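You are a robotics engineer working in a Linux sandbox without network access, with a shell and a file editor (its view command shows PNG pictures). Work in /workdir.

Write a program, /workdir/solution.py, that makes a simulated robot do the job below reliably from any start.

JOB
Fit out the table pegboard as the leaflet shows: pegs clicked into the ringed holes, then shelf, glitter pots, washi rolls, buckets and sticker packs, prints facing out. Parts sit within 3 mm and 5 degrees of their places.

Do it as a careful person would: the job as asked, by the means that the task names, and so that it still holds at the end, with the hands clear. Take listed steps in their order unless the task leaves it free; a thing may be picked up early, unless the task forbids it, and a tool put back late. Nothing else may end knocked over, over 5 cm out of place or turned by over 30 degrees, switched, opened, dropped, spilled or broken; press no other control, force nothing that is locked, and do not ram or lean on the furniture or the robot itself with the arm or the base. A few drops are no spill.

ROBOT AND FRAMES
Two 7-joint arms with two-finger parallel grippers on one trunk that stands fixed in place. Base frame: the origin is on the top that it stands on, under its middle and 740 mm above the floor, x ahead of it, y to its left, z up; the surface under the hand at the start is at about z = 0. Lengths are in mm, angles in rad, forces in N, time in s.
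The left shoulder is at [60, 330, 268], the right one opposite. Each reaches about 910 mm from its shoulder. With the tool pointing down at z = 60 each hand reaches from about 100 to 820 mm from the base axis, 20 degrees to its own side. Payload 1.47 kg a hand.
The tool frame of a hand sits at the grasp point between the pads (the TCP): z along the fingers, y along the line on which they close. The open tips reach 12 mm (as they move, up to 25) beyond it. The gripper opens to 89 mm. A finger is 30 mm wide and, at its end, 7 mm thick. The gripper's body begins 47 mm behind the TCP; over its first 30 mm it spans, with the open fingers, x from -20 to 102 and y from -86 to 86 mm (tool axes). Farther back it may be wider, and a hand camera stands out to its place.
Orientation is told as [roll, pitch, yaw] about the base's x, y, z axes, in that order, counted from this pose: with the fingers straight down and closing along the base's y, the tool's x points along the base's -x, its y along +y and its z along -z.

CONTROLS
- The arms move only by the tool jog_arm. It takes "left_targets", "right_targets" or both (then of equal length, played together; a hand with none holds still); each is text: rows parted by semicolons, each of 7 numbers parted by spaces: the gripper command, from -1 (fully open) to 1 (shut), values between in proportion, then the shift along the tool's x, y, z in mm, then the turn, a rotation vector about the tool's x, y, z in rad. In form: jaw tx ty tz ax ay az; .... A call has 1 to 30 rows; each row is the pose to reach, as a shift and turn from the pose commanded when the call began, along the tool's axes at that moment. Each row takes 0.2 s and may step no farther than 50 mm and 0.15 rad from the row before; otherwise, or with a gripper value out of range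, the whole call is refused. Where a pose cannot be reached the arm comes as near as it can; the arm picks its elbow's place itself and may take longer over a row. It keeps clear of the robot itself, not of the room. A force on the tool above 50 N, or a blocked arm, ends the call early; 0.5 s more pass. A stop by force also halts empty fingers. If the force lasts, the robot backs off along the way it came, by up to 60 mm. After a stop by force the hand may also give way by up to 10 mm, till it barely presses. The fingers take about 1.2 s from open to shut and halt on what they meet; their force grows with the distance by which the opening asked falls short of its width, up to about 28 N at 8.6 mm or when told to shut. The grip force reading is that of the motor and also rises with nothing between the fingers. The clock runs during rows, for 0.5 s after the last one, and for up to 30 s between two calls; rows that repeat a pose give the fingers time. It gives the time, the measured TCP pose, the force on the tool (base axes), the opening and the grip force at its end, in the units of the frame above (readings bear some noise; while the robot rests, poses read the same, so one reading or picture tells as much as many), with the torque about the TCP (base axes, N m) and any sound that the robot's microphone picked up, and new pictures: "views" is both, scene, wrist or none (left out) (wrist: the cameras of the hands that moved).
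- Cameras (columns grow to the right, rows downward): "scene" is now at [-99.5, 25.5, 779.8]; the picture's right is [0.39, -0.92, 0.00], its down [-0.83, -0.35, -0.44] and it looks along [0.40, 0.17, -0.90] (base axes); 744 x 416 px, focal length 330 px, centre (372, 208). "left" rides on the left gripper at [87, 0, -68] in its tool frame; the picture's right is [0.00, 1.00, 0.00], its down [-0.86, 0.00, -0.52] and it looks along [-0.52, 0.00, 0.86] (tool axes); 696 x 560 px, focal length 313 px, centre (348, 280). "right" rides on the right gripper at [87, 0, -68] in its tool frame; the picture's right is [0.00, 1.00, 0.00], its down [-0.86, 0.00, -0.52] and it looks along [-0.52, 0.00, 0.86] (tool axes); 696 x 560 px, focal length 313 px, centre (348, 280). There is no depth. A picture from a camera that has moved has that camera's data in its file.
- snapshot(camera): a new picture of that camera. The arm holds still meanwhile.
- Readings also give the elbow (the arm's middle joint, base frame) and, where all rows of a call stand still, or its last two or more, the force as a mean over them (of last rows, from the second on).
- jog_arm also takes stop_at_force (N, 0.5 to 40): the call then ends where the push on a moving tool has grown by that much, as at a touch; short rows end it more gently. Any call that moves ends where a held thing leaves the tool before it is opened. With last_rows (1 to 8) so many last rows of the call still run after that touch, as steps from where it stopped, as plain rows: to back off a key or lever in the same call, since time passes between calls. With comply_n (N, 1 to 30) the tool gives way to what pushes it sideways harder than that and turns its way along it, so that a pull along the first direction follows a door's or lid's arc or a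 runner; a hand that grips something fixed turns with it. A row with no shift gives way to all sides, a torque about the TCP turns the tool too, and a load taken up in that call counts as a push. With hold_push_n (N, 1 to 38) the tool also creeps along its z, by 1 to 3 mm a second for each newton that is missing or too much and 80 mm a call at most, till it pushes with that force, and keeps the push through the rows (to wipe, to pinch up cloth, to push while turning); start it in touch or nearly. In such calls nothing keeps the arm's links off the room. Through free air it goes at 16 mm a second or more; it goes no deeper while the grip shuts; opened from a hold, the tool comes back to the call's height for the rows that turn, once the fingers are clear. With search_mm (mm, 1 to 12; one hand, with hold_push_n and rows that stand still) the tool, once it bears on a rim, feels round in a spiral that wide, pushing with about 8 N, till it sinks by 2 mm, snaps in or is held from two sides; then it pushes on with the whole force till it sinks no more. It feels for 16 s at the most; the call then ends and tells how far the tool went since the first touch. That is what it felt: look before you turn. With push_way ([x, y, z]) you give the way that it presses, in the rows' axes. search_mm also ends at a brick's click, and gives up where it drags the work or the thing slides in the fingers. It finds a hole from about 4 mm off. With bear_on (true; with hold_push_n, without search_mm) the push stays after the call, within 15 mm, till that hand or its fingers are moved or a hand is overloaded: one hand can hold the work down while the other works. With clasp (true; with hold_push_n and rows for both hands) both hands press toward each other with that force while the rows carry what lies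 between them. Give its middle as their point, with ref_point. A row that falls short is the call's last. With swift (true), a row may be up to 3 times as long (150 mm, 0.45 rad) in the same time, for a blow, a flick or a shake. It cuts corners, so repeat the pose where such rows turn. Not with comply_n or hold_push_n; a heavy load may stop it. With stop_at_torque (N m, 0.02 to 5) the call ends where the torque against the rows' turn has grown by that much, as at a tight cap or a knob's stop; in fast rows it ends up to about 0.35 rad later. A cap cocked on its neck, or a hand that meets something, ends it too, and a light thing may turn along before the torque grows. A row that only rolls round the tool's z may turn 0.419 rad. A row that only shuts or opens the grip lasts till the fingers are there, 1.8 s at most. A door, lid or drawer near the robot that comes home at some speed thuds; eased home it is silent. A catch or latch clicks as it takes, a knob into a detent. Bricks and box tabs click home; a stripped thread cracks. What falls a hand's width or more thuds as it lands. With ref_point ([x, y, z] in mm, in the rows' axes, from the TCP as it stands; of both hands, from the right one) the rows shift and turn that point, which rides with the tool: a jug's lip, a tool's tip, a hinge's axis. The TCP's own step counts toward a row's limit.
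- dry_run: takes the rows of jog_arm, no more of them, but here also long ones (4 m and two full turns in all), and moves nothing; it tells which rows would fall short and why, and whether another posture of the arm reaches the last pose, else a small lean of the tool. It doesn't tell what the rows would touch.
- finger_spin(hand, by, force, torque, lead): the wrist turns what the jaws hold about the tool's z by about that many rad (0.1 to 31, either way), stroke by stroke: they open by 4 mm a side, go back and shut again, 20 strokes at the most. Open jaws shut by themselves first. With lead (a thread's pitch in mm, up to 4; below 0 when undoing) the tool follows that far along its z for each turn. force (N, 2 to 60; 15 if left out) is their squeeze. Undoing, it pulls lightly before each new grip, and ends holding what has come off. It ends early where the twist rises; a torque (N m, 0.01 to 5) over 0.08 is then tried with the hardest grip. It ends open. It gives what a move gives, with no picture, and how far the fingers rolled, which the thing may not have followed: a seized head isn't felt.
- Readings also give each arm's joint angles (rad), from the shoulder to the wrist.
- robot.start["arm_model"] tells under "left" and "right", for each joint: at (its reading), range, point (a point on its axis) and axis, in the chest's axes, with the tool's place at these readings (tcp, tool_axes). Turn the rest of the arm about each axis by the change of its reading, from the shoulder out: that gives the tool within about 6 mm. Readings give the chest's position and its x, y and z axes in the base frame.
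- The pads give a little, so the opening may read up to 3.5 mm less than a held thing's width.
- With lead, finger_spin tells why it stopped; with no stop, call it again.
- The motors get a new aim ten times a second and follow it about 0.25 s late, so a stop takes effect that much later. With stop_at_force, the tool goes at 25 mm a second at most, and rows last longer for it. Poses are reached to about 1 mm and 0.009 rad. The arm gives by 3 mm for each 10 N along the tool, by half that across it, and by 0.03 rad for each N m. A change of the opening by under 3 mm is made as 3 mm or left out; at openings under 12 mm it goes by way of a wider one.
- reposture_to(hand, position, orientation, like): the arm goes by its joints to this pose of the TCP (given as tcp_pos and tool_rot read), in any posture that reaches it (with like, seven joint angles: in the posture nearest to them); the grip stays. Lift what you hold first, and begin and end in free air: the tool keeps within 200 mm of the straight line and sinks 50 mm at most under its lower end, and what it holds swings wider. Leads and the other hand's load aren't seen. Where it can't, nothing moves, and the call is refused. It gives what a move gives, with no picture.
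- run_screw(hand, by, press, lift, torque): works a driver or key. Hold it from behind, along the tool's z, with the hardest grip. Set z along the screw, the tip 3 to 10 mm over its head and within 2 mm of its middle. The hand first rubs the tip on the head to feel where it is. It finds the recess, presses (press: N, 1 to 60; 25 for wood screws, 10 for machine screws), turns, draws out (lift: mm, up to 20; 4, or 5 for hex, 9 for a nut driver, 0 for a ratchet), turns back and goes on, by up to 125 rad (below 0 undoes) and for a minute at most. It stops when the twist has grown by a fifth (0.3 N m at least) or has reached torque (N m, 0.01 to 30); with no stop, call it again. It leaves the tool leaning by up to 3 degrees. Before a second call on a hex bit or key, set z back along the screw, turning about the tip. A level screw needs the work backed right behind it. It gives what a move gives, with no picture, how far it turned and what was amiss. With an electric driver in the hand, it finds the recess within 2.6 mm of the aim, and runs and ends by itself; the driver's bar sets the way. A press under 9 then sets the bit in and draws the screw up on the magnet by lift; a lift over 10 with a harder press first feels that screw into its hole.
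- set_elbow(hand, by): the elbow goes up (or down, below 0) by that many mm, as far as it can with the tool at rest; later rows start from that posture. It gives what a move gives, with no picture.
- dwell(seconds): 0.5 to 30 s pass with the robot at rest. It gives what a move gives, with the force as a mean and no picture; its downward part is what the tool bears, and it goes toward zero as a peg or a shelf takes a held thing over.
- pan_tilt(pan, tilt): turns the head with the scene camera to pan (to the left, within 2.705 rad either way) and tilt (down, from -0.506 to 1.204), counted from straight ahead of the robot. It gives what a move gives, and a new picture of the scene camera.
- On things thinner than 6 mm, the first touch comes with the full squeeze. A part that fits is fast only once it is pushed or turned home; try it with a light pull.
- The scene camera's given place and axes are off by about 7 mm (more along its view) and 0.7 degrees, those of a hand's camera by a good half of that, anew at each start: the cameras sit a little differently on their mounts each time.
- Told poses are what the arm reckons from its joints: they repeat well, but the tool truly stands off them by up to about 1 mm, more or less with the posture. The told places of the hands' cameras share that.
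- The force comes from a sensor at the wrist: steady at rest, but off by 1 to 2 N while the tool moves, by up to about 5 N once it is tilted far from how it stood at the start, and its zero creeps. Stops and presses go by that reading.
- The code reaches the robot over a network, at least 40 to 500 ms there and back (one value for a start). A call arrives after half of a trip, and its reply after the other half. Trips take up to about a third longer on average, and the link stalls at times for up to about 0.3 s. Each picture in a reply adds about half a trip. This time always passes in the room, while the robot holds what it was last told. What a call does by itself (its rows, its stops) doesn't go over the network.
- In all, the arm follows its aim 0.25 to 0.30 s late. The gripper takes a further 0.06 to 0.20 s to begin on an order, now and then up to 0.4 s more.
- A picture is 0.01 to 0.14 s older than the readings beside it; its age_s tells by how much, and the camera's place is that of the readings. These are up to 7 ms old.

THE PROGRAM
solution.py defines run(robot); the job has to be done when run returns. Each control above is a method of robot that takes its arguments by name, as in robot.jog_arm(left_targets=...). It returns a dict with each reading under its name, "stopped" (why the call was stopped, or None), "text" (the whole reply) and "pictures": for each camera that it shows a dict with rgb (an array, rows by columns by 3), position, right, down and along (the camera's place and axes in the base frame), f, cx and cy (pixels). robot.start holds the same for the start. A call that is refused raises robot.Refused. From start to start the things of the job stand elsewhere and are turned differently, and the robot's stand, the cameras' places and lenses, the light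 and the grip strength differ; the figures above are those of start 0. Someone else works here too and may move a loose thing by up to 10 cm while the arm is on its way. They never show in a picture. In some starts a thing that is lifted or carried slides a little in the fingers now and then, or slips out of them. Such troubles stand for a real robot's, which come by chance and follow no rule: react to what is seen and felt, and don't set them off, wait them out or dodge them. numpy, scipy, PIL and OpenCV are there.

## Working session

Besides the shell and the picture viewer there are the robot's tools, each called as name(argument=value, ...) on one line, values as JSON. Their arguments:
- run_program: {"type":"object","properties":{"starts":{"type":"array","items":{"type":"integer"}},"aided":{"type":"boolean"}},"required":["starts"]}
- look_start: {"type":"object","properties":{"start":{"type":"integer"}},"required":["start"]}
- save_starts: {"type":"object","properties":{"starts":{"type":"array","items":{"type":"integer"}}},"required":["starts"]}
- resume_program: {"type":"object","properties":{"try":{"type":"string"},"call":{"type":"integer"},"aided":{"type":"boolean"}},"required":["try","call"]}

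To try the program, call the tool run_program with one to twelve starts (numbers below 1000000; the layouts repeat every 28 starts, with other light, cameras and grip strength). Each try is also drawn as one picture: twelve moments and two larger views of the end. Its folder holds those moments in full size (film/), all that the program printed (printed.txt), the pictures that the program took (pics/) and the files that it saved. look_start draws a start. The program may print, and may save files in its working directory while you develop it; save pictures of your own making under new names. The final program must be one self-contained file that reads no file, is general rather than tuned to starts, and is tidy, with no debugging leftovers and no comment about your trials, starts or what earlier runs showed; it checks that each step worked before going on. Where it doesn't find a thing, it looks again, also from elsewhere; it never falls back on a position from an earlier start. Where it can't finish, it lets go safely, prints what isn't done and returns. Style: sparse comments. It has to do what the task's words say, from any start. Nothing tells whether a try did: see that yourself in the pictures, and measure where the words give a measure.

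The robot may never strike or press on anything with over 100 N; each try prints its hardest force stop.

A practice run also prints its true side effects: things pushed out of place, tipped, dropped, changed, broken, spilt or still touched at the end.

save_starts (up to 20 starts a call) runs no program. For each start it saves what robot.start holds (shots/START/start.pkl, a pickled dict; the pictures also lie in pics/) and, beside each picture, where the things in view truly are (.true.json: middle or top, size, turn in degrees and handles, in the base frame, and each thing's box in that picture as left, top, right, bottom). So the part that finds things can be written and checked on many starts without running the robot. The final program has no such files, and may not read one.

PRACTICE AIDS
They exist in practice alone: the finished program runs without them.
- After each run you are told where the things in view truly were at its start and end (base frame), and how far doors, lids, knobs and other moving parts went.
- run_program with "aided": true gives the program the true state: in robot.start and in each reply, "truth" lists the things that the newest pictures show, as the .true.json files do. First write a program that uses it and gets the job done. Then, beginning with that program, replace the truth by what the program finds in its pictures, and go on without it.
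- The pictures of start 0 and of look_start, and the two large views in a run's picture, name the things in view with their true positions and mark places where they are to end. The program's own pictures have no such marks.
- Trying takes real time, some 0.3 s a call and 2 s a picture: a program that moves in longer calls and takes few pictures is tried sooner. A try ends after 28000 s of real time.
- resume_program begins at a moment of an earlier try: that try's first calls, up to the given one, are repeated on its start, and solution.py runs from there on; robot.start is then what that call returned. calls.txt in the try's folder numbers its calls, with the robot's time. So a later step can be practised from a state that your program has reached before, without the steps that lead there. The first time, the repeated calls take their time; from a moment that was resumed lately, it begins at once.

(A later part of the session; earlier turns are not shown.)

```bash
cd /workdir && cat parts/80_plan.py parts/45_kinds.py
```

```text
# ---------------------------------------------------------------- choosing hands and grasps

Plan = namedtuple("Plan", "cost hand grasp move")
Meeting = namedtuple("Meeting", "cost give take grasp")
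APPROACH, WITHDRAW, MARGIN, BRUSH, LEEWAY = 75.0, 70.0, 0.8, -2.0, 3.0
PASSED_ON = (PEG, SHELF, PACK)
MEETING_POSES = np.array([shift((x, y, 240)) @ spin @ T for x in (300, 370) for y in both(0, 90) for spin in spins(12)
                          for T in (np.eye(4), OVER, ON_SIDE, inv(ON_SIDE), turn(X * np.pi / 2), turn(-X * np.pi / 2))])
TIPTOES = np.array([tiptoe(spin @ turn(Y * tilt * DEG) @ DOWN @ roll) for spin in spins(16) for tilt in (15, 32, 46, 58) for roll in spins(4)])


def back(T, distance):
    return T @ shift(-distance * Z)


class Planner:
    """Finds how a part gets from where it is to its place: in one hand, by passing it on, or by setting it down."""

    def __init__(self, rig, stock):
        self.rig, self.stock = rig, stock
        self.failed = []

    def parked(self, hand):
        return self.rig.barred(hand, self.rig.joints(hand) if self.rig.parked(hand) else PARK[hand], hand_balls(FULL_OPEN))

    def costs(self, hand, paths):
        """Paths like those that failed come last, and are given up in the end."""
        failures = np.zeros(len(paths))
        for failed_hand, T in self.failed:
            alike = (norm(paths[:, :, :3, 3] - T[:3, 3], axis=2) < 15) & ((paths[:, :, :3, :3] * T[:3, :3]).sum((2, 3)) > 2.85)
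            failures += alike.any(1) * (failed_hand == hand)
        return np.where(failures < 4, 2.0 * failures, np.inf)

    def pick_paths(self, part, grasp, pose=None):
        """Paths that go to a part and lift it, or draw it out from under the board and what hangs on it."""
        kind, pose = part.kind, part.kind.squared(part.pose if pose is None else pose)
        away = kind.lift * (pose[:3, 2] * np.sign(pose[2, 2]) if abs(pose[2, 2]) > (0.85 if kind is PEG else 0.95) else Z)
        overhead = self.rig.solids["board"] + [solid for other in self.stock.parts if other.hung for solid in self.rig.solids[other.name]]
        roofed = cast(apply(pose, kind.edges[:, :3]), Z, overhead, 4).min() < kind.lift
        return np.array([[back(T, APPROACH), T, back(T, APPROACH) if roofed else shift(away) @ T] for T in pose @ kind.twins @ grasp.pose])

    def place_paths(self, part, grasp):
        board = self.stock.eyes.board[:3, :3]
        tools = self.stock.goal(part) @ part.kind.lean @ part.kind.twins @ grasp.pose
        return np.array([[shift(board @ offset) @ T for offset in part.kind.entry] + [T, back(T, WITHDRAW)] for T in tools])

    def mend_paths(self, part, grasp):
        """Paths that take hold of a part on the board and raise it, or that press on a peg's end."""
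        places = self.place_paths(part, grasp)
        if part.kind is PEG:
            return places[:, :2]
        tools = part.pose @ part.kind.lean @ part.kind.twins @ grasp.pose
        raised = shift(part.kind.entry[-1][2] * Z)
        return np.array([[back(T, APPROACH), T, raised @ T, *place[-3:]] for T, place in zip(tools, places)])

    def move(self, hand, part, grasp, paths, near=None, margin=MARGIN):
        return self.rig.choose(hand, paths, hand_balls(grasp.gape), margin, [part.name], near, self.costs(hand, paths), self.parked(OTHER[hand]))

    def ranked(self, part, paths_of, ways, margin=MARGIN):
        """Of some (cost, hand, grasp), those whose paths may do, the likeliest first."""
        rated = []
        for cost, hand, grasp in ways:
            paths = paths_of(part, grasp)
            guess = self.rig.rate(hand, paths, hand_balls(grasp.gape), margin, [part.name], costs=self.costs(hand, paths))[1].min()
            rated.append((cost + guess, hand, grasp))
        return sorted((way for way in rated if np.isfinite(way[0])), key=lambda way: way[0])

    def plans(self, part, paths_of, ways, count, margin=MARGIN):
        """So many of them that do, each with its move."""
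        plans = (Plan(cost, hand, grasp, self.move(hand, part, grasp, paths_of(part, grasp), None, margin))
                 for cost, hand, grasp in self.ranked(part, paths_of, ways, margin))
        return itertools.islice((plan for plan in plans if plan.move), count)

    @staticmethod
    def ways(grasps):
        return [(grasp.cost, hand, grasp) for hand in HANDS for grasp in grasps]

    def placers(self, part):
        return self.ranked(part, self.place_paths, self.ways(part.kind.grasps))

    def placing(self, hand, part, grasp, near=None):
        return self.move(hand, part, grasp, self.place_paths(part, grasp), near) if grasp.cost < MAKESHIFT else None

    def mending(self, part):
        plans = self.plans(part, self.mend_paths, self.ways(PRESSES if part.kind is PEG else part.kind.grasps), 4)
        return min(plans, key=lambda plan: plan.move.cost + plan.grasp.cost, default=None)

    def direct(self, part, pose, placers):
        best = None
        for guess, hand, grasp, pick in self.plans(part, partial(self.pick_paths, pose=pose), placers, 12):
            if best and guess > best.cost - 0.3:
                break
            place = self.placing(hand, part, grasp, pick.last)
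            if place and (best is None or pick.cost + place.cost + grasp.cost < best.cost):
                best = Plan(pick.cost + place.cost + grasp.cost, hand, grasp, pick)
        return best

    def meeting(self, hand, part, grasp, placers):
        """Where and how the other hand can take the part over."""
        rig, taker, pairs = self.rig, OTHER[hand], []

        def swept(T, grasp):
            return [placed(back(T, d), hand_balls(grasp.gape if d else grasp.width)) for d in (0, 0.1, 28, 60)]

        held = swept(grasp.pose, grasp)
        for cost, _, wanted in (way for way in placers if way[1] == taker):
            for T in part.kind.twins @ wanted.pose:
                taking = swept(T, wanted)
                room = min(ball_gap(np.vstack(held), taking[0]), ball_gap(held[0], np.vstack(taking)))
                if room > 4:
                    pairs.append((cost + max(14 - room, 0) / 5, wanted._replace(pose=T)))
        holding = np.vstack([hand_balls(grasp.gape), placed(inv(grasp.pose), part.kind.load)])
        for cost, wanted in sorted(pairs, key=lambda pair: pair[0])[:6]:
            tools = {hand: MEETING_POSES @ grasp.pose, taker: MEETING_POSES @ wanted.pose}
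            awkward = sum(norm(T[:, :3, 3] - 247 * T[:, :3, 2] - SHOULDER[h], axis=1) / 200 + 2 * np.maximum(T[:, 2, 2] + 0.2, 0) for h, T in tools.items())
            easy = np.argsort(awkward + 0.8 * (MEETING_POSES[:, 2, 2] < 0.9))[:60]
            gives = np.array([[T, back(T, WITHDRAW)] for T in tools[hand][easy]])
            takes = np.array([[back(T, APPROACH), T] for T in tools[taker][easy]])
            guess = (rig.rate(hand, gives, holding, 25, [part.name], costs=self.costs(hand, gives))[1]
                     + rig.rate(taker, takes, hand_balls(wanted.gape), 25, [part.name], costs=self.costs(taker, takes))[1])
            for n in np.argsort(guess)[:min(4, np.isfinite(guess).sum())]:
                give = rig.choose(hand, gives[n:n + 1], holding, 25, [part.name], other=self.parked(taker))
                take = give and rig.choose(taker, takes[n:n + 1], hand_balls(wanted.gape), 25, [part.name],
                                           other=rig.barred(hand, give.first, NO_LOAD))
                if take and self.placing(taker, part, wanted, take.last):
                    return Meeting(cost + give.cost + take.cost, give, take, wanted)
        return None

    def onward(self, part, pose, placers):
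        """A pick from which the part goes to its place without being set down."""
        plan = self.direct(part, pose, placers)
        if plan or part.kind not in PASSED_ON:
            return plan
        takers = {hand for _, hand, _ in placers}
        givers = [way for way in self.ways(part.kind.grasps + part.kind.pinches * (part.kind is PACK)) if OTHER[way[1]] in takers]
        plans = self.plans(part, partial(self.pick_paths, pose=pose), givers, 8)
        return next((plan for plan in plans if self.meeting(plan.hand, part, plan.grasp, placers)), None)

    @staticmethod
    def rests(kind, grasp):
        """The poses, just over the table, in which a thing so held can be let go."""
        poses = shift(LEEWAY * Z) @ kind.stands
        return [pose for pose in poses if clearance(placed(pose @ kind.twins @ grasp.pose, hand_balls(grasp.gape)), [TABLE]).max() > 0.4]

    def staging(self, hand, part, grasp, placers=None):
        """A move that sets the part down on a free spot; with placers, on one from which it can go on."""
        stock, kind, rests = self.stock, part.kind, self.rests(part.kind, grasp)
        if not rests:
            return None
        spots = stock.spots(30)
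        spots = spots[(spots[:, 0] > 150) & (spots[:, 0] < stock.eyes.board[0, 3] - 130)]
        spots[:, 2] = stock.floor(spots)
        poses = np.array([shift(spot) @ rest for spot in spots for rest in rests])
        room = clearance(placed(poses, kind.load), self.rig.room(("floors", part.name)))
        far = np.max([norm(poses[:, :2, 3] - SHOULDER[h][:2], axis=1) for h in HANDS], 0)
        far += 2 * np.maximum(260 - np.min([norm(poses[:, :2, 3] - SHOULDER[h][:2], axis=1) for h in HANDS], 0), 0)
        order = np.argsort(far / 100 + np.maximum(55 - room, 0) / 12 + 1.5 * (poses[:, 2, 2] < 0.9) + 1e3 * (room < 14))[:(room >= 14).sum()]
        dead_ends = 0
        for _ in range(40):
            if not len(order) or dead_ends > 6:
                break
            pose = poses[order[0]]
            put = self.move(hand, part, grasp, self.pick_paths(part, grasp, pose)[:, ::-1])
            if put and (placers is None or self.onward(part, shift(-LEEWAY * Z) @ pose, placers)):
                return put
            alike = (norm(poses[order, :3, 3] - pose[:3, 3], axis=1) < 70) & ((poses[order, :3, :3] * pose[:3, :3]).sum((1, 2)) > 2.6)
            order, dead_ends = order[~alike], dead_ends + bool(put)
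        return None

    def relay(self, hand, part, grasp, placers):
        """A meeting or a move to a free spot, for a part that this hand can't place."""
        ways = [partial(self.staging, hand, part, grasp, placers), partial(self.meeting, hand, part, grasp, placers)]
        return next(filter(None, (way() for way in (ways[::-1] if part.kind in PASSED_ON else ways))), None)

    def picks(self, part, count, margin=MARGIN):
        return self.plans(part, self.pick_paths, self.ways(part.kind.grasps + part.kind.pinches), count, margin)

    def fetching(self, part):
        """How to pick the part up; at a pinch the fingers may brush its neighbours."""
        placers = self.placers(part)
        plan = self.onward(part, part.pose, placers)
        if plan or not placers:
            return plan
        makeshifts = []
        for margin in (MARGIN, BRUSH):
            for plan in self.picks(part, 4, margin):
                if self.relay(plan.hand, part, plan.grasp, placers):
                    return plan
                makeshifts.append(plan)
        return next((plan for plan in makeshifts if self.staging(plan.hand, part, plan.grasp)), None)

    def sliding(self, part):
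        """For a part that no pinch gets at: a move that lays the shut fingers on its top, a little behind, and draws it into the open."""
        balls, solids = placed(part.pose, part.kind.load * (1, 1, 1, 1 / 1.2)), self.rig.room(("floors", part.name))
        slides = np.array([0 * Z, *(way * distance for way in ring_of(16) for distance in (25, 50, 85))])
        swept = np.array([[placed(shift(slide * s + 2 * Z), balls) for s in np.linspace(0, 1, 7)] for slide in slides])
        room = clearance(swept, solids)
        above = clearance(columns(part.pose[:3, 3] + slides + 75 * Z, 0)[:, None], solids + list(COLUMN.values()))
        gain = np.where(room.min(1) > min(room[0, 0], 0) - 1, np.minimum(above, 70) + np.minimum(room[:, -1], 15) - norm(slides, axis=1) / 10, -np.inf)
        tops = balls[balls[:, 2] + balls[:, 3] > (balls[:, 2] + balls[:, 3]).max() - 4]
        tops = tops[[(tops[:, :3] @ way).argmax() for way in ring_of(6)]]
        for slide in slides[np.argsort(-gain)[:min((gain > gain[0] + 5).sum(), 8)]]:
            spots = np.unique(tops[:, :3] + tops[:, 3:] * (0.8 * Z - 0.6 * unit(slide)), axis=0)
            paths = np.array([[back(T, APPROACH), T, shift(slide) @ T, back(shift(slide) @ T, 40)] for spot in spots for T in shift(spot) @ TIPTOES])
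            moves = [self.rig.choose(hand, paths, hand_balls(0), MARGIN, [part.name], None, self.costs(hand, paths), self.parked(OTHER[hand])) for hand in HANDS]
            if any(moves):
                return min(filter(None, moves), key=lambda move: move.cost)
        return None

    def hindrance(self, part):
        """A loose neighbour without which the hands would get at the part."""
        solids, loose = self.rig.solids, [other for other in self.stock.parts if other.pose is not None and not other.hung and other.socket is None]
        near = sorted((other for other in loose if 0 < gap(other.pose, part.pose)[0] < 170), key=lambda other: gap(other.pose, part.pose)[0])
        for count, other in enumerate(near, 1):
            self.rig.solids = {**solids, **{gone.name: [] for gone in near[:count]}}
            free = any(self.picks(part, 1)) or self.sliding(part)
            self.rig.solids = solids
            if free:
                return other
        return None

    def setting_aside(self, part):
        """A pick from which the part can be put on a free spot."""
        ways = [way for way in self.ways(part.kind.grasps + part.kind.pinches) if self.rests(part.kind, way[2])]
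        return next((plan for plan in self.plans(part, self.pick_paths, ways, 4) if self.staging(plan.hand, part, plan.grasp)), None)
Grasp = namedtuple("Grasp", "pose width gape cost")
MAKESHIFT = 5.0
DOWN = frame((0, 0, 0), -Z, X)
UPRIGHT, ON_SIDE, OVER = np.eye(4), turn(Y * np.pi / 2), turn(X * np.pi)


def spins(count):
    return np.array([turn(Z * 2 * np.pi * k / count) for k in range(count)])


ROUND = np.vstack([spins(24), OVER @ spins(24)])


def grasps(points, tilts, bite, width, gape, cost=0.0, turns=(0, 180), axes=np.eye(4)):
    """The tool comes down the z of axes, tilted about the line on which it closes; its tips pass each point by bite."""
    return [Grasp(shift(p) @ axes @ turn(Z * a * DEG) @ turn(Y * t * DEG) @ DOWN @ shift((bite - fingertip(width)) * Z), width, gape, cost)
            for p, t, a in itertools.product(points, tilts, turns)]


def pinches(points, depths, width, gape, cost=0.0, turns=(0, 180), axes=np.eye(4), tilts=(0, 22, 42, 60)):
    """Makeshift grasps, tilted with the camera up: the lowest corners of the fingers pass each point by a depth, the greater the better."""
    return [Grasp(shift(p) @ axes @ turn(Z * a * DEG) @ shift(-depth * Z) @ turn(-Y * t * DEG) @ DOWN @ shift((15 * np.sign(t), 0, -fingertip(width))),
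                  width, gape, MAKESHIFT + cost + abs(t) / 40 + norm(p) / 50 + 1.5 * n)
            for p, t, a, (n, depth) in itertools.product(points, tilts, turns, enumerate(depths))]


def tiptoe(T):
    """The pose, turned like T, that has the lowest edge of the shut fingers at the origin."""
    corners = apply(T, [(x, y, fingertip(0)) for x in (15, -15) for y in (7, -7)])
    return shift(-corners[corners[:, 2] < corners[:, 2].min() + 0.5].mean(0)) @ T


def both(*values):
    return [s * v for v in values for s in ((1, -1) if v else (1,))]


def resting(height, pose=np.eye(4), yaws=1, period=360):
    return [turn(Z * k * period / yaws * DEG) @ shift(height * Z) @ pose for k in range(yaws)]


class Kind(Shape):
    """A shape that can be handled: its grasps, its like poses, the ways it can rest and its way onto the board."""

    def __init__(self, edges, patches, solids, tubes=(), rests=(), spacing=6.0, sure=0.6, stands=None, lean=np.eye(4), **handling):
        super().__init__(edges, patches, solids, tubes, rests, spacing, sure)
        self.stands, self.lean = stands or rests, lean
        self.load = self.balls()
        self.grasps, self.pinches, self.twins = handling["grasps"], handling["pinches"], handling["twins"]
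        self.falls, self.entry, self.lift = handling["falls"], handling["entry"], handling["lift"]

    def squared(self, pose):
        """A round thing that lies is given the spin at which its grasps come straight down."""
        return frame(pose[:3, 3], pose[:3, 2], -Z) if self.twins is ROUND and abs(pose[2, 2]) < 0.8 else pose

    def aligned(self, pose, to):
        """Of the poses in which the thing looks the same, the one that is turned least from to."""
        pose = max(pose @ self.twins, key=lambda T: np.trace(T[:3, :3].T @ to[:3, :3]))
        return frame(pose[:3, 3], pose[:3, 2], to[:3, 0]) if self.twins is ROUND else pose


def points_on(xs, ys, zs, normal):
    return columns(np.array(list(itertools.product(xs, ys, zs)), float), normal)


def rectangle(length, width, height, count):
    corners = [(a * length / 2, b * width / 2, height) for a, b in ((1, 1), (-1, 1), (-1, -1), (1, -1))]
    return np.vstack([edge(corners[i - 1], corners[i], Z, Z, count) for i in range(4)])


def handle(count):
    angles = np.linspace(0.1, np.pi - 0.1, count)
    centres = np.stack([27.5 * np.cos(angles), 0 * angles, 4.7 + 41 * np.sin(angles)], 1)
    return columns(centres, unit(np.stack([-27.5 * np.sin(angles), 0 * angles, 41 * np.cos(angles)], 1)), 1.1, 0)


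def tray(edges, wood, insert):
    border = [(x, y) for x in both(1) for y in both(0, 0.4, 0.8)] + [(x, y) for y in both(1) for x in both(0, 0.4, 0.8)]
    inner, outer = (columns([(*np.where(np.abs(p) == 1, TRAY_INSIDE + d, TRAY_INSIDE) * p, z) for p in border], Z) for d, z in ((-9, 6), (14, 0)))
    rims = [box(shift((x, 0, 6)), (5, 260, 13.5)) for x in both(137.5)] + [box(shift((0, y, 6)), (280, 5, 13.5)) for y in both(127.5)]
    return Shape([rectangle(*TRAY_INSIDE * 2, 12.5, 16), rectangle(279, 259, 12.5, 8), *edges], {"dim": inner, "light": outer, "wood": wood},
                 rims + [insert], rests=resting(0, yaws=48), spacing=16, sure=0.6)


TRAY_FLOOR, BLOCK_TOP, TRAY_INSIDE = 6.0, 24.0, np.array([135.5, 125.5])
BLOCK, RACK = shift((60, 45, 0)), shift((95, 0, TRAY_FLOOR)) @ turn(Z * np.pi / 2)
SOCKETS = [BLOCK @ shift((x, y, 48.5)) for x in (-45, 0, 45) for y in (-45, 0, 45)]
ASKEW = [np.eye(4)] + [shift(-24.5 * Z) @ turn(way * tilt * DEG) @ shift(38 * Z) for way in ring_of(12) for tilt in (8, 16, 24)]
PEG_TRAY = tray([moved(BLOCK, rectangle(120, 120, BLOCK_TOP, 14))], moved(BLOCK, points_on(both(22, 55), both(22, 55), [BLOCK_TOP], Z)),
                box(BLOCK @ shift(15 * Z), (120, 120, 19)))
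RACK_TRAY = tray([moved(RACK @ shift(y * Y), rectangle(200, 8.5, 16, 10)[np.r_[10:20, 30:40]]) for y in both(7.75)],
                 moved(RACK, points_on(np.linspace(-94, 94, 11), both(7.75), [16], Z)), box(RACK @ shift(8 * Z), (200, 25, 17)))

PEG = Kind(
    [rim(s * 42.3 * Z, 5.5, 14, s * Z) for s in (1, -1)],
    {"own": np.vstack([wall(h, 6, 6) for h in (-36, -18, 0, 18, 36)])},
    [drum(np.eye(4), 12, 85)], [tube(0 * Z, np.linspace(-38, 38, 12), 6)],
    grasps=[g for tilts, cost in (([25], 0), ([12, 35], 0.3), ([-15, -25], 1.0)) for g in grasps([22.5 * Z], tilts, 17, 12, 28, cost, [0])]
    + grasps([12 * Z], [-66], -1.5, 12, 28, 3, [0]) + grasps([12 * Z], [-78], 1.5, 12, 28, 3, [0]),
    pinches=pinches([z * Z for z in both(0, 18, 35)], (4, 0.5), 12, 20, 0, [0], ON_SIDE)
    + pinches([y * Y for y in both(0, 11, 15)], (3.5, -1), 85, 89, 2.5, [90], ON_SIDE, (0,)) + grasps([30 * Z], [0], 10, 12, 28, MAKESHIFT, [0]),
    twins=ROUND, rests=[], spacing=5, sure=0.63, falls=[ON_SIDE] * 9 + [UPRIGHT],
    stands=resting(6, ON_SIDE, 4, 180), entry=[(-52, 0, 0)], lift=95)
PRESSES = [g for tilt in (0, *both(12, 22)) for g in grasps([42.5 * Z], [tilt], 0, 0, 0, abs(tilt) / 15, [0])]

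POT = Kind(
    [rim(s * 22 * Z, 15, 22, s * Z) for s in (1, -1)],
    {"own": np.vstack([columns(s * 22 * Z + 9 * ring_of(5), s * Z) for s in (1, -1)] + [wall(h, 15, 8) for h in (-11, 11)]),
     "other": np.vstack([columns(36 * ring_of(8), s * Z) for s in (1, -1)])},
    [drum(np.eye(4), 30, 44)], [tube(0 * Z, np.linspace(-18, 18, 7), 15)],
    grasps=grasps([9 * Z], both(35), 10, 30, 43, 0, [0]) + grasps([9 * Z], both(22, 50), 10, 30, 43, 0.3, [0])
    + grasps([8 * Z], both(62), 6, 30, 43, 2, [0]),
    pinches=pinches([z * Z for z in both(0, 14)], (8, 1), 30, 40, 0, [0], ON_SIDE) + pinches([14 * Z], (6, 0), 30, 40, 0, [0], tilts=(0,))
    + pinches([y * Y for y in both(0, 12)], (6, -5), 44, 55, 0.5, [90], ON_SIDE, (0,)),
    twins=ROUND, rests=resting(22), stands=resting(22) + resting(15, ON_SIDE, 4, 180), falls=[ON_SIDE, ON_SIDE, UPRIGHT],
    lean=shift(0.7 * Y), entry=[(-25, 0, 40), (0, 0, 12)], lift=60)

ROLL = Kind(
    [rim(s * 7.5 * Z, r, n, s * Z, r > 20) for s in (1, -1) for r, n in ((22, 24), (16.8, 16), (14.5, 16))],
    {"own": np.vstack([columns(s * 7.5 * Z + 19.3 * ring_of(10), s * Z) for s in (1, -1)] + [wall(0, 22, 10)]),
     "core": np.vstack([columns(s * 7.5 * Z + 15.7 * ring_of(12), s * Z) for s in (1, -1)]),
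     "other": np.vstack([columns(34 * ring_of(8), s * Z) for s in (1, -1)])},
    [drum(np.eye(4), 44, 15)], [tube(0 * Z, (-3, 3), 22)],
    grasps=[g for tilts, bite, cost in (([0], 4.5, 0), (both(12), 3, 0.1), (both(24), 0.5, 0.8), ([-55], 8, 3))
            for g in grasps([0 * Z], tilts, bite, 44, 56, cost, [0])] + grasps([7 * X, -7 * X], [0], 4.5, 44, 56, 0.8, [0]),
    pinches=pinches([0 * Z], (5, -2), 44, 53, 0, [0]) + pinches([0 * Z], (7,), 44, 54, 0, [0], ON_SIDE, both(0, 22, 42))
    + pinches([0 * Z], (-6,), 15, 27, 0.5, [90], ON_SIDE, (0,)),
    twins=ROUND, rests=resting(7.5), spacing=3.5, falls=[ON_SIDE, UPRIGHT],
    entry=[(-54, 0, 8.5), (0, 0, 6)], lift=55)

BUCKET = Kind(
    [rim(10 * Z, 25.9, 28, wall=False), rim(-48 * Z, 21.4, 16, -Z)],
    {"own": np.vstack([wall(h, r, 10) for h, r in ((-34, 22.5), (-21, 23.5), (5, 25.5))] + [columns(10 * Z + 25.4 * ring_of(10), Z)]),
     "dark": columns(10 * Z + 18 * ring_of(8), Z)},
    [drum(shift(-19 * Z), 51, 58), box(shift(29 * Z), (59, 5, 38))], [tube(0 * Z, np.linspace(-42, 2, 8), np.linspace(21.9, 25.3, 8)), handle(19)],
    grasps=[g for a in (0, *both(15, 30, 45, 67), 90) for t in both(*((45, 56, 68) if abs(a) < 50 else (68,)))
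            for g in grasps([-(6 + 15 / np.sin(abs(t) * DEG)) * Z], [t], 11, 49.5, 70, abs(a) / 40 + abs(abs(t) - 56) / 40, [90 + a])],
    pinches=[g for a in range(0, 180, 20) for z, width in ((-8, 50), (-30, 46.5))
             for g in pinches([z * Z], (10,), width, 64, 0, (0, 180), turn(Z * a * DEG) @ ON_SIDE, (0, 25, 45, 60))]
    + [g for a in both(0, 18, 36) for s in (1, -1)
       for g in pinches([-19 * Z], (-11 - a * a / 260,), 58, 70, 1, axes=turn(Z * a * DEG) @ turn(X * s * np.pi / 2), tilts=(0,))]
    + pinches([0 * Z], (8,), 51, 64, tilts=(0, 22)),
    twins=spins(2), rests=resting(48), spacing=4, sure=0.55,
    stands=resting(48, yaws=6, period=180) + [T for a in (90, 40, 140) for T in resting(23.7, turn(Y * 86 * DEG) @ turn(Z * a * DEG), 6)],
    falls=[turn(Y * a * DEG) @ turn(Z * b * DEG) for a in (0, 45, 85, 85) for b in range(0, 180, 30)],
    entry=[(-50, 0, 14), (0, 0, 12)], lift=60)
HANDLE = Shape([np.zeros((0, 12))], {}, tubes=[handle(41)])

PACK = Kind(
    [cuboid((62, 4, 95), spacing=6)] + [moved(shift((0, s * 2, 33)) @ turn(-X * s * np.pi / 2), rim(0 * Z, 8.5, 12, wall=False)) for s in (1, -1)],
    {"own": np.vstack([points_on(both(16, 27), [2 * s], (42, 34, 26), s * Y) for s in (1, -1)]
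                      + [points_on(both(28.5), [2 * s], (10, -10), s * Y) for s in (1, -1)]),
     "vivid": points_on((0, *both(18.6)), [-2], (2.6, -16), -Y), "own back": points_on((0, *both(18.6)), [2], (2.6, -16, -34.6), Y)},
    [box(np.eye(4), (62, 4, 95))],
    grasps=[g for tilts, bite, cost in (([0], 7, 0), (both(12), 5, 0.3), (both(22), 3, 0.8))
            for g in grasps([(x, 0, 39.5) for x in both(27)], tilts, bite, 4, 16, cost)],
    pinches=[g for s in (1, -1) for g in pinches([z * Z for z in both(0, 20, 38)], (4.4, 1.3), 62, 72, 0, both(90), turn(X * s * np.pi / 2))]
    + [g for p, axes in (((20, 0, 0), ON_SIDE), ((-20, 0, 0), inv(ON_SIDE)), ((0, 0, -36), OVER))
       for g in grasps([p], both(0, 25), 6, 4, 16, MAKESHIFT, axes=axes)],
    twins=spins(1), rests=[], sure=0.55, stands=[T for s in (1, -1) for T in resting(2, turn(X * s * np.pi / 2), 4)],
    falls=[turn(X * a * DEG) for a in both(90, 90, 90, 40)],
    lean=shift((0, -0.7, 41.5)) @ turn(X * 12.5 * DEG) @ shift(-41.5 * Z), entry=[(-58, 0, 2.5), (0, 0, 2.5)], lift=45)

SHELF = Kind(
    [cuboid((190, 54, 15), (0, 0, 4))] + [rim((x, 0, 11.5), 16, 20, wall=False) for x in (-60, 0, 60)]
    + [edge((x, -27, -11.5), (x, 27, -11.5), -Z, -Z, 6) for x in both(81, 88)],
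    {"own": np.vstack([points_on(both(30, 86), (-19, 0, 19), [11.5], Z), points_on((-60, 0, 60), both(22), [11.5], Z),
                       points_on(both(0, 30, 60), (-19, 0, 19), [-3.5], -Z)] + [points_on(both(20, 55, 85), [27 * s], [4], s * Y) for s in (1, -1)]),
     "other": np.vstack([points_on(xs, ys, [4], s * Z) for xs, ys in ((both(0, 70), both(44)), (both(112), both(12))) for s in (1, -1)])},
    [box(shift(4 * Z), (190, 54, 15))] + [box(shift((x, 0, -7.5)), (10, 54, 8)) for x in both(83)],
    grasps=grasps([(x, 0, 4) for x in both(42)], [0, *both(18, 34)], 4.5, 54, 70)
    + grasps([(x, 0, 4) for x in both(42)], [0, *both(12)], 3, 54, 70, 2, axes=OVER)
    + [g._replace(cost=abs(t) / 50 + abs(x) / 60) for x in (0, *both(30)) for t in (0, *both(18, 36, 52))
       for g in grasps([(x, 16, 4)], [t], 11, 15, 34, axes=turn(-X * np.pi / 2))]
    + grasps([(x, 16, 4) for x in both(30)], both(0, 12), 3, 15, 30, 3, axes=turn(-X * np.pi / 2)),
    pinches=[g for axes in (UPRIGHT, OVER) for g in pinches([(x, 0, 4) for x in both(0, 30, 60, 85)], (5, -2), 54, 65, 0, [0], axes, (0, 22, 42))],
    twins=spins(2), rests=resting(11.5, yaws=18, period=180), spacing=10, sure=0.67,
    stands=resting(11.5, yaws=6, period=180) + resting(11.5, OVER, 4, 180) + resting(27, turn(X * np.pi / 2), 4, 180),
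    falls=[UPRIGHT, UPRIGHT, OVER, turn(X * np.pi / 2)],
    lean=shift(1.0 * Y), entry=[(-60, 0, 18), (0, 0, 12)], lift=60)
```

```bash
cd /workdir && cat parts/50_sight.py parts/60_eyes.py
```

```text
# ---------------------------------------------------------------- seeing

# hue and its tolerance in degrees, saturation range, brightness range (white is 1)
COLOURS = {
    "white": (0, 360, 0.0, 0.25, 0.5, 9), "dark": (0, 360, 0.0, 1.1, 0.0, 0.5), "yellow": (48, 14, 0.5, 1.1, 0.4, 9),
    "teal": (165, 30, 0.3, 1.1, 0.07, 9), "wood": (32, 8, 0.28, 0.82, 0.16, 9), "core": (0, 360, 0.0, 0.38, 0.4, 9),
    "gold": (37, 11, 0.76, 1.1, 0.14, 9), "pink": (340, 16, 0.3, 1.1, 0.14, 9), "blue": (220, 18, 0.5, 1.1, 0.1, 9),
    "black": (0, 360, 0.0, 1.1, 0.0, 0.22), "red": (3, 13, 0.5, 1.1, 0.09, 9), "vivid": (0, 360, 0.5, 1.1, 0.2, 9),
}
CELL = 4


def within(value, low, high, soft):
    return np.clip(np.minimum(value - low, high - value) / soft + 1, 0, 1)


def sample(image, uv):
    flat = (uv.reshape(-1, 2) - 0.5).astype(np.float32)
    flat = np.vstack([flat, np.zeros((-len(flat) % 1024 + 1024, 2), np.float32)]).reshape(-1, 1024, 2)
    values = cv2.remap(image, flat, None, cv2.INTER_LINEAR, borderMode=cv2.BORDER_REPLICATE)
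    return values.reshape((-1,) + image.shape[2:])[:uv.size // 2].reshape(uv.shape[:-1] + image.shape[2:])


class View:
    """One picture with the pose of its camera, and what of it the robot hides."""

    def __init__(self, picture, camera, mount, white, body):
        self.camera, self.trust = camera, 0.33
        self.told = frame(picture["position"], picture["along"], np.array(picture["right"], float))
        self.pose = self.told @ mount
        self.f, self.centre = picture["f"], np.array([picture["cx"], picture["cy"]], float)
        self.rgb = np.asarray(picture["rgb"])[..., :3]
        self.size = np.array(self.rgb.shape[1::-1])
        smooth = cv2.GaussianBlur(self.rgb.astype(np.float32), (0, 0), 0.7)
        self.slopes = [cv2.Sobel(smooth, cv2.CV_32F, i, 1 - i, ksize=3, scale=0.125) for i in (1, 0)]
        self.level = cv2.GaussianBlur(smooth.max(2), (0, 0), 2.0) + 30
        self.grain = self.grain_of(0.8, 0.03)
        self.balance(white)
        self.body_depth = self.depth_of(placed(inv(self.pose), body))
        if camera in HANDS:
            self.body_depth[int(0.89 * len(self.body_depth)):] = 0

    def grain_of(self, blur, faint):
        """The direction of the edges, as a doubled angle, times how clear they are."""
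        gx, gy = (g / self.level[..., None] for g in self.slopes)
        xx, xy, yy = (cv2.GaussianBlur((a * b).sum(2), (0, 0), blur) for a, b in ((gx, gx), (gx, gy), (gy, gy)))
        return np.dstack([xx - yy, 2 * xy]) / (xx + yy + faint ** 2)[..., None]

    def softened(self):
        view = copy.copy(self)
        view.grain = self.grain_of(2.6, 0.025)
        return view

    def sketch(self):
        """A light copy that serves to match outlines only."""
        view = copy.copy(self)
        del view.rgb, view.slopes, view.level, view.hsv, view.tints
        return view

    def wary(self, colour, solids=()):
        """A copy in which a colour counts for less where the solids show, and for next to nothing where it is out of sight."""
        view, depth = copy.copy(self), cast(self.pose[:3, 3], self.rays(2) @ self.pose[:3, :3].T, solids, 0.5)
        view.tints = {**self.tints, colour: self.tint(colour) * (1 - 0.5 * cv2.resize(np.float32(depth < 1e3), tuple(self.size)))}
        view.trust = 0.03
        return view

    def rays(self, cell):
        u, v = np.meshgrid(*(np.arange(0, n, cell) + cell / 2 for n in self.size))
        return unit(np.dstack([(u - self.centre[0]) / self.f, (v - self.centre[1]) / self.f, np.ones_like(u)]))

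    def balance(self, white=None):
        smooth = cv2.GaussianBlur(self.rgb.astype(np.float32), (0, 0), 0.8)
        if white is None:
            least = smooth.min(2)
            white = np.median(smooth[(least > np.percentile(least, 75)) & (least <= np.percentile(least, 92))], 0)
        self.hsv = cv2.cvtColor(smooth / np.float32(white), cv2.COLOR_RGB2HSV)
        contrast = self.level / cv2.blur(self.level, (41, 41))
        self.tints = {"dim": within(contrast, 0, 0.9, 0.12), "light": within(contrast, 1.05, 9, 0.12)}

    def depth_of(self, balls):
        rays = self.rays(CELL).astype(np.float32)
        balls = balls[(balls[:, 2] > -balls[:, 3] / 2) & (norm(balls[:, :3], axis=1) > balls[:, 3] + 22)].astype(np.float32)
        along = rays @ balls[:, :3].T
        hit = ((balls[:, :3] ** 2).sum(1) - along ** 2 < (balls[:, 3] + 1.5) ** 2) & (along > 0)
        return np.where(hit, along - 25, 1e4).min(2, initial=1e4)

    def tint(self, name):
        if name not in self.tints:
            hue, spread, pale, deep, dim, bright = COLOURS[name]
            h, s, v = np.moveaxis(self.hsv, 2, 0)
            self.tints[name] = (within(wrap(h - hue, 360), -spread, spread, 8) * within(s, pale, deep, 0.1)
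                                * within(np.sqrt(v), np.sqrt(dim), np.sqrt(bright), 0.1)).astype(np.float32)
        return self.tints[name]

    def pixels(self, points):
        return self.centre + self.f * points[..., :2] / np.maximum(points[..., 2:], 1)

    def shows(self, points, uv):
        """Whether points (camera frame) are in the picture and not behind the robot."""
        cell = (np.clip(uv, 0, self.size - 1) / CELL).astype(int)
        inside = (uv > 4).all(-1) & (uv < self.size - 4).all(-1) & (points[..., 2] > 20)
        return inside & (norm(points, axis=-1) < self.body_depth[cell[..., 1], cell[..., 0]])

    def sees(self, points):
        points = apply(inv(self.pose), points)
        return self.shows(points, self.pixels(points))

    def covered(self, points, solids):
        """Whether solids lie between points (base frame) and the camera."""
        to_eye = self.pose[:3, 3] - points
        return cast(points + 6 * unit(to_eye), unit(to_eye), solids) < norm(to_eye, axis=-1) - 31

    def trace(self, shape, T):
        """The outline of a shape at poses T (camera frame): its points, pixels, normals and what is in sight."""
        local, tangents, facing = shape.outline(-np.einsum("nji,nj->ni", T[:, :3, :3], T[:, :3, 3]))
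        points = apply(T, local)
        uv = self.pixels(points)
        way = unit(self.pixels(points + tangents @ np.swapaxes(T[:, :3, :3], 1, 2)) - uv)
        return local, points, uv, way[..., ::-1] * (1, -1), facing & self.shows(points, uv)

    def outline_match(self, shape, poses, solids=()):
        _, points, uv, normal, seen = self.trace(shape, inv(self.pose) @ poses)
        if solids:
            seen &= ~self.covered(apply(self.pose, points), solids)
        grain = sample(self.grain, uv)
        match = grain[..., 0] * (normal[..., 0] ** 2 - normal[..., 1] ** 2) + 2 * grain[..., 1] * normal.prod(-1)
        return np.array([(np.maximum(match, 0) ** 2 * seen).mean(1), seen.mean(1)])

    def colour_match(self, shape, colour, poses, solids=()):
        """For each of the shape's colours, how much of it is right and how much is in sight."""
        T, sums = inv(self.pose) @ poses, []
        for label, rows in shape.patches.items():
            name, points = label.split()[0], apply(T, rows[:, :3])
            uv = self.pixels(points)
            seen = self.shows(points, uv) & (np.einsum("nij,pj,npi->np", T[:, :3, :3], rows[:, 3:], unit(points), optimize=True) < -0.25)
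            if solids:
                seen &= ~self.covered(apply(self.pose, points), solids)
            match = sample(self.tint(colour if name in ("own", "other") else name), uv)
            sums.append([((1 - match if name == "other" else match) * seen).mean(1), seen.mean(1)])
        return np.array(sums)

    def edge_offsets(self, uv, normal, reach):
        """How far along each normal the likeliest edge lies (pixels), and how clear it is."""
        steps = np.linspace(-1, 1, 21)
        way = normal[..., ::-1] * (1, -1)
        at = uv[:, None, None] + (normal * reach[:, None])[:, None, None] * steps[:, None, None] + way[:, None, None] * [[-1.3], [0], [1.3]]
        slope = sum(sample(g, at).mean(2) * normal[:, i, None, None] for i, g in enumerate(self.slopes))
        slope = norm(slope, axis=2)
        strength = slope / sample(self.level, uv)[:, None]
        strength = strength / (strength + 0.03)
        peaks = (slope[:, 1:-1] >= slope[:, :-2]) & (slope[:, 1:-1] > slope[:, 2:])
        merit = peaks * strength[:, 1:-1] ** 2 * np.exp(-steps[1:-1] ** 2)
        n, k = np.arange(len(uv)), merit.argmax(1) + 1
        before, top, after = slope[n, k - 1], slope[n, k], slope[n, k + 1]
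        fraction = np.clip(0.5 * (before - after) / (before - 2 * top + after - 1e-9), -0.5, 0.5)
        return (steps[k] + fraction * 0.1) * reach, strength[n, k] ** 2 * peaks.any(1)


def nudge(x):
    return shift(x[:3]) @ turn(x[3:])


def adjust(sights, sigma, reaches, solids=(), start=0.0):
    """Values x, spread by sigma about zero, that lay outlines on edges. A sight is (view, shape, x -> pose in the camera)."""
    sigma = np.array(sigma, float)
    x, hidden = start / sigma, {}
    for reach in reaches:
        rows = []
        for n, (view, shape, place) in enumerate(sights):
            T = place(x * sigma)
            local, points, uv, normal, seen = (v[0] for v in view.trace(shape, T[None]))
            if n not in hidden:
                hidden[n] = view.covered(apply(view.pose, points), solids)
            local, points, uv, normal = (v[seen & ~hidden[n]] for v in (local, points, uv, normal))
            if len(uv) < 4:
                continue
            span = np.maximum(reach * view.f / points[:, 2], 2.0)
            offset, clear = view.edge_offsets(uv, normal, span)
            slopes = [((view.pixels(apply(place((x + d) * sigma), local)) - uv) * normal).sum(1) * 100 for d in np.eye(len(x)) / 100]
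            rows.append(np.column_stack([offset, clear * min(1, 120 / len(uv)), span, *slopes]))
        if not rows:
            break
        rows = np.vstack(rows)
        offset, clear, span, J = *rows[:, :3].T, rows[:, 3:]
        step = 0 * x
        for scale in (0.6, 0.4, 0.3, 0.25):
            weight = clear / (1 + ((offset - J @ step) / (scale * span)) ** 2) ** 2
            step = np.linalg.solve(J.T * weight @ J + np.eye(len(x)), J.T * weight @ offset - x)
        x = x + step
    return x * sigma


def fit(shape, pose, views, sigma, axes=np.eye(4), reaches=(5, 3, 1.5, 0.8, 0.8), solids=(), start=None):
    """The pose near the given one that suits the views best; sigma is its spread along and about the given axes."""
    pivot = shift(pose[:3, 3] - axes[:3, 3]) @ axes

    def changed(x):
        return pivot @ nudge(x) @ inv(pivot) @ pose

    sights = [(view, shape, lambda x, view=view: inv(view.pose) @ changed(x)) for view in views]
    first = np.eye(4) if start is None else inv(pivot) @ start @ inv(pose) @ pivot
    return changed(adjust(sights, sigma, reaches, solids, np.r_[first[:3, 3], rotvec_of(first)]))


def colour_scores(shape, colour, poses, views, solids=()):
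    right, seen = np.swapaxes(sum(view.colour_match(shape, colour, poses, solids) for view in views), 0, 1)
    unseen = np.array([[0.7 if isinstance(shape, Kind) and label != "own" else views[0].trust] for label in shape.patches])
    return (right + 0.03 * unseen) / (seen + 0.03)


def outline_score(shape, poses, views, solids=()):
    right, seen = sum(view.outline_match(shape, poses, solids) for view in views)
    return right / (seen + 0.04)


def likeness(shape, colour, poses, views, outline=True, solids=()):
    """How well a thing at each pose explains the views, by its colours and its outline: 0 to 1."""
    scores = []
    for some in np.array_split(poses, len(poses) // 4000 + 1):
        score = colour_scores(shape, colour, some, views, solids).prod(0) ** (1 / len(shape.patches))
        scores.append(np.sqrt(score * outline_score(shape, some, views, solids)) if outline else score)
    return np.concatenate(scores)


def swivelled(shape, pose, views, solids, span=30):
    """The pose, for a bucket with its turn read from the handle."""
    if shape is not BUCKET:
        return pose
    poses = pose @ np.array([turn(Z * a * DEG) for a in range(-span, span + 1)])
    pose = poses[outline_score(HANDLE, poses, views, solids).argmax()]
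    return fit(BUCKET, pose, views, (1, 1, 1, 0.01, 0.01, 0.04), pose, (1.2, 0.8, 0.8), solids)


def jitter(poses, sigma, copies, random, axes=np.eye(4)):
    poses = np.repeat(poses, copies, 0)
    noise = random.normal(0, 1, (len(poses), 6)) * sigma
    noise[::copies] = 0
    poses[:, :3, 3] += noise[:, :3] @ axes[:3, :3].T
    poses[:, :3, :3] = Rotation.from_rotvec(noise[:, 3:] @ axes[:3, :3].T).as_matrix() @ poses[:, :3, :3]
    return poses


def locate(shape, colour, seeds, views, sigma, solids=(), count=1):
    """The likeliest poses near any of the seeds, as (likeness, pose), best first."""
    random, sigma = np.random.default_rng(0), np.array(sigma, float)
    poses = seeds[np.argsort(-likeness(shape, colour, seeds, views, False))[:900]]
    for keep, scale in ((150, 0.6), (60, 0.3), (200, 0)):
        poses = poses[np.argsort(-likeness(shape, colour, poses, views))[:keep]]
        if scale:
            poses = jitter(poses, sigma * scale, 6, random)
    found = []
    while len(poses) and len(found) < count:
        pose = fit(shape, poses[0], views, sigma, reaches=(3, 2, 1.2, 0.8, 0.8), solids=solids)
        found.append((likeness(shape, colour, pose[None], views, True, solids)[0], pose))
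        apart = norm(apply(poses, shape.edges[::7, :3]).mean(1) - apply(poses[0], shape.edges[::7, :3]).mean(0), axis=1)
        poses = poses[apart > 8]
    return sorted(found, key=lambda f: -f[0])


def relocate(shape, colour, pose, views, sigma, axes=np.eye(4), solids=(), count=900):
    """(likeness, pose) of a thing that is thought to be at pose, give or take sigma."""
    seeds = jitter(pose[None], np.array(sigma), count, np.random.default_rng(0), axes)
    starts = seeds[np.argsort(-likeness(shape, colour, seeds, views))[:4]]
    poses = np.array([fit(shape, pose, views, sigma, axes, reaches, solids, start)
                      for start, reaches in [(pose, (4, 2.5, 1.5, 0.8, 0.8))] + [(T, (2, 1.2, 0.8, 0.8)) for T in starts]])
    scores = [likeness(shape, colour, T[None], views, True, solids)[0] for T in poses]
    return max(scores), swivelled(shape, poses[np.argmax(scores)], views, solids)


def retrace(kind, colour, pose, views, spreads, axes, solids):
    """The pose of a thing that may have moved by any of the spreads; the farther, the better the views must bear it out."""
    random, poses = np.random.default_rng(0), []
    for sigma in spreads:
        seeds = jitter(pose[None], sigma, 1200, random, axes)
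        for start in (pose, *seeds[np.argsort(-likeness(kind, colour, seeds, views))[:3]]):
            poses.append(kind.aligned(fit(kind, pose, views, sigma, axes, (2, 1.2, 0.8, 0.8), solids, start), pose))

    def merit(T):
        colours = 0.3 + 0.7 * colour_scores(kind, colour, T[None], views, solids).mean()
        distance, angle = gap(T, pose)
        return np.sqrt(colours * outline_score(kind, T[None], views, solids)[0]) - (0.015 if len(views) > 1 else 0.045) * np.log1p((distance ** 2 + (angle / DEG) ** 2) / 2.25)

    best = max(poses, key=merit)
    return swivelled(kind, best, views, solids, 12) if merit(best) > 0.38 else pose


def spread_over(xs, ys, zs, yaws, rest=np.eye(4)):
    grid = np.array(list(itertools.product(xs, ys, zs)), float).reshape(-1, 3)
    poses = np.tile(np.array([turn(Z * yaw) @ rest for yaw in yaws]), (len(grid), 1, 1))
    poses[:, :3, 3] += np.repeat(grid, len(yaws), 0)
    return poses



# ---------------------------------------------------------------- looking

SIGHT_TILT = turn(-X * 12 * DEG)
BOARD_SPREAD = np.array([8, 8, 4, 0.002, 0.002, 0.05])


def towards(azimuth, elevation):
    return heading(azimuth * DEG) * np.cos(elevation * DEG) + Z * np.sin(elevation * DEG)


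class Eyes:
    """Takes pictures, and knows the board and how the hands' cameras truly sit."""

    def __init__(self, rig):
        self.rig = rig
        self.mount = dict.fromkeys(("scene", *HANDS), np.eye(4))
        self.white = dict.fromkeys(("scene", *HANDS))
        self.told = {}
        for hand in HANDS:
            picture = rig.now["pictures"][hand]
            self.told[hand] = inv(rig.tool(hand)) @ frame(picture["position"], picture["along"], np.array(picture["right"], float))
        self.board, self.sightings = None, []

    def view(self, camera, picture=None):
        if picture is None:
            self.rig.come_to_rest()
            picture = self.rig.call("snapshot", camera=camera)["pictures"][camera]
        body = np.vstack([self.rig.body(hand, balls=hand_balls(self.rig.opening(hand))) for hand in HANDS])
        return View(picture, camera, self.mount[camera], self.white[camera], body)

    def aim(self, hand, target, eyes, costs=0.0, rolls=range(0, 360, 45), opening=None):
        """The easiest move that shows the target to the hand's camera from one of the given places."""
        paths, prices = [], []
        for eye, cost in zip(eyes, np.zeros(len(eyes)) + costs):
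            upright = frame(eye, target - eye, np.cross(target - eye, Z + 0.01 * X))
            for roll in rolls:
                paths.append([upright @ turn(Z * roll * DEG) @ SIGHT_TILT @ inv(self.told[hand])])
                prices.append(cost)
        return self.rig.choose(hand, paths, hand_balls(opening or self.rig.opening(hand)), 25, costs=np.array(prices))

    def look(self, move, opening=0):
        if move is None:
            raise Trouble("no place to look from")
        self.rig.travel(move.hand, move.first, move.path[0])
        if self.rig.opening(move.hand) < opening - 10:
            self.rig.jog(move.hand, opening=opening)
        return self.view(move.hand)

    def look_from(self, target, elevations, distance=340.0, azimuths=range(0, 360, 30), hands=None, unlike=()):
        """A picture of a spot by the hand that is nearer to it: unhindered, from a side unlike some views', best from the first elevation."""
        rig, options = self.rig, list(itertools.product(azimuths, elevations))
        ways = np.array([towards(*option) for option in options])
        spots = target + np.vstack([10 * Z, 10 * Z + 25 * ring_of(4)])
        hidden = cast(spots[:, None], ways, rig.room(("floors", "unknown")) + TRUNK + list(COLUMN.values()))
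        costs = abs(elevations[0] - np.array(options)[:, 1]) / 20 + 6 * ((hidden > 0) & (hidden < distance)).mean(0)
        for view in unlike:
            costs += 25 * np.maximum(ways @ unit(view.pose[:3, 3] - target) - 0.75, 0)
        for hand in hands or sorted(HANDS, key=lambda h: norm(SHOULDER[h] - target) - 120 * rig.parked(OTHER[h])):
            try:
                rig.make_way(hand)
                return self.look(self.aim(hand, target, target + ways * distance, costs, opening=FULL_OPEN), FULL_OPEN)
            except Trouble:
                continue
        return None

    def look_beside(self, hand):
        """A second picture from a short way to the side, for depth."""
        rig, tool = self.rig, self.rig.tool(hand)
        sides = sorted((1, -1), key=lambda s: s * tool[0, 1])
        for side, (aside, up) in itertools.product(sides, ((80, 0), (80, 35), (55, 0), (55, 50))):
            T = shift(up * Z) @ tool @ shift(side * aside * Y)
            if rig.hand_room(line([tool, T])[2:], rig.tool_balls(hand)).min() > 10 and rig.can_follow(hand, [T]):
                rig.jog(hand, [T])
                view = self.view(hand)
                rig.jog(hand, [tool])
                return view
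        return None

    def look_across(self, hand, points, hiders):
        """A picture, by the other hand, of points that lie at this hand's fingers."""
        rig, target = self.rig, points.mean(0)
        ways = np.array([towards(a, e) for a in range(116, 245, 16) for e in (12, 26, 40, 54, 68)])
        rays = columns((points[:, None] + ways[:, None, None] * np.r_[8:60:7, 60:230:20][:, None]).reshape(-1, 3), 0)
        rays = rays.reshape(len(ways), len(points), -1, 4)
        body = rig.body(hand, balls=hand_balls(rig.opening(hand)))
        hidden = np.array([np.minimum(ball_gap(some, body) - 3, clearance(some, hiders)) < 0 for some in rays]).mean(1)
        costs = 5 * hidden + 5 * np.maximum(0.65 - abs(ways @ rig.tool(hand)[:3, 1]), 0)
        nearness = ways @ unit(SHOULDER[OTHER[hand]] - target)
        for chosen in (costs < costs.min() + 3, (hidden < 0.6) & (nearness > np.median(nearness)), hidden < 0.6):
            options = list(itertools.product(np.flatnonzero(chosen), (230, 320, 430)))
            try:
                if options:
                    return self.look(self.aim(OTHER[hand], target, [target + ways[n] * d for n, d in options], [costs[n] + d / 120 for n, d in options]))
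            except Trouble:
                continue
        return None

    def put_board(self, pose):
        self.board = pose
        self.rig.over_table = apply(pose, OVER_TABLE)
        self.rig.solids["board"], self.rig.solids["feet"] = BOARD.at(pose)[:1], BOARD.at(pose)[1:]
        self.rig.solids["surroundings"] = [(pose @ T, half, False) for T, half, _ in (BACK_WALL, LEAFLET, CLOTHES)]

    def find_board(self):
        seeds = spread_over(np.arange(440, 700, 8), np.arange(-400, 600, 8), [LOWEST_ROW], np.array([-8, 0, 8]) * DEG)
        picture = self.rig.now["pictures"]["scene"]
        for pan in (0.0, 0.4, -0.4, None):
            likely, pose = locate(BOARD_AFAR, "yellow", seeds, [self.view("scene", picture)], BOARD_SPREAD)[0]
            if likely > 0.4:
                pose[2, 3] = LOWEST_ROW
                return self.put_board(pose)
            if pan is None:
                raise Trouble("the pegboard was not found")
            picture = self.rig.call("pan_tilt", pan=pan, tilt=1.0)["pictures"]["scene"]

    def sight(self, view, guess=None, hiders=()):
        """Where a hand's view shows the board. Each good sighting betters the board's pose and the cameras' mounts."""
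        guess = self.board if guess is None else guess
        holes = apply(guess, HOLES)
        seen = view.sees(holes) & (unit(holes - view.pose[:3, 3]) @ guess[:3, 0] > 0.25) & ~view.covered(holes, hiders)
        if seen.sum() < 5:
            return None
        pose = fit(BOARD, guess, [view], (3, 3, 3, 0.01, 0.01, 0.01), guess, (3, 2, 1.2, 0.8, 0.8), hiders)
        if likeness(BOARD, None, pose[None], [view], True, hiders)[0] < 0.45:
            return None
        in_camera = inv(view.pose) @ pose
        focus = np.average(HOLES[seen], 0, norm(holes[seen] - view.pose[:3, 3], axis=1) ** -4)
        self.sightings.append((view.camera, view.told, in_camera, focus))
        self.calibrate()
        view.pose = view.told @ self.mount[view.camera]
        return view.pose @ in_camera

    def anchor(self, view, hiders):
        """Sets a view right by the board that it shows; returns what takes true poses to those that its arm tells."""
        board = self.sight(view, hiders=hiders)
        error = np.eye(4) if board is None else board @ inv(self.board)
        view.pose = inv(error) @ view.pose
        return error

    def calibrate(self):
        start = shift((*self.board[:2, 3], LOWEST_ROW))
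        sigma = np.r_[200, 200, 0.3, 0.0005, 0.0005, 0.1, np.tile([2.5, 2.5, 3.5, 0.005, 0.005, 0.005], 2)]

        def unpack(x):
            board, left, right = map(nudge, (x * sigma).reshape(3, 6))
            return start @ board, {"left": left, "right": right}

        def misses(x):
            board, mount = unpack(x)
            errors = np.array([inv(board) @ told @ mount[hand] @ in_camera for hand, told, in_camera, _ in self.sightings])
            shifts = [apply(error, focus) - focus for error, (*_, focus) in zip(errors, self.sightings)]
            return np.r_[np.ravel(shifts) / 0.6, rotvec_of(errors).ravel() / 0.002, x]

        board, mount = unpack(least_squares(misses, np.zeros(18), loss="soft_l1", f_scale=2, x_scale="jac", ftol=1e-4).x)
        self.put_board(board)
        self.mount.update(mount)

    def pin_board(self, view):
        """(likeness, pose) of the board in a close view; the rings tell which column is which."""
        seeds = self.board @ spread_over(np.arange(-32, 33, 4), np.arange(-168, 169, 4), np.arange(-15, 16, 5), [0])
        pose = locate(BOARD, None, seeds, [view], (4, 4, 4, 0.01, 0.01, 0.02))[0][1]
        poses = np.array([fit(BOARD, pose @ shift(n * PITCH * Y), [view], (3, 3, 3, 0.01, 0.01, 0.01)) for n in range(-3, 4)])
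        scores = likeness(BOARD, None, poses, [view])
        return scores.max(), poses[scores.argmax()]

    def study_board(self, hand):
        """Looks at the board from unlike poses, and takes white from its stripes."""
        target = apply(self.board, hole(3, 1.4))
        target[1] += np.clip(SHOULDER[hand][1] - target[1], -90, 90)
        shades, views = [], []
        for azimuth, elevation, rolls in ((215, 25, (-70, -90)), (180, 40, (0, 180)), (145, 25, (70, 90)), (180, 25, (0, 45, -45)), (180, 55, (0, 180))):
            options = list(itertools.product((0, 15, -15, 30, -30, 50, -50), (0, 15, 30), (260, 330, 420)))
            eyes = [target + towards(azimuth + a, elevation + e) * d for a, e, d in options]
            costs = [abs(a) / 15 + e / 20 + (d - 260) / 100 for a, e, d in options]
            try:
                view = self.look(self.aim(hand, target, eyes, costs, rolls))
            except Trouble:
                continue
            likely, pose = self.pin_board(view)
            if gap(pose, self.board)[0] > PITCH / 2 and self.sightings:
                if len(self.sightings) > 1 or likely < 0.6:
                    continue
                self.sightings = []
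            pose = self.sight(view, pose)
            if pose is not None:
                views.append(view.sketch())
                spots = apply(pose, BOARD.patches["white"][:, :3])
                shades.append(sample(view.rgb, view.pixels(apply(inv(view.pose), spots[view.sees(spots)]))))
            if len(shades) == 3:
                break
        if not shades:
            raise Trouble(f"the {hand} camera does not see the pegboard")
        self.white[hand] = np.median(np.vstack(shades), 0)
        return views
```

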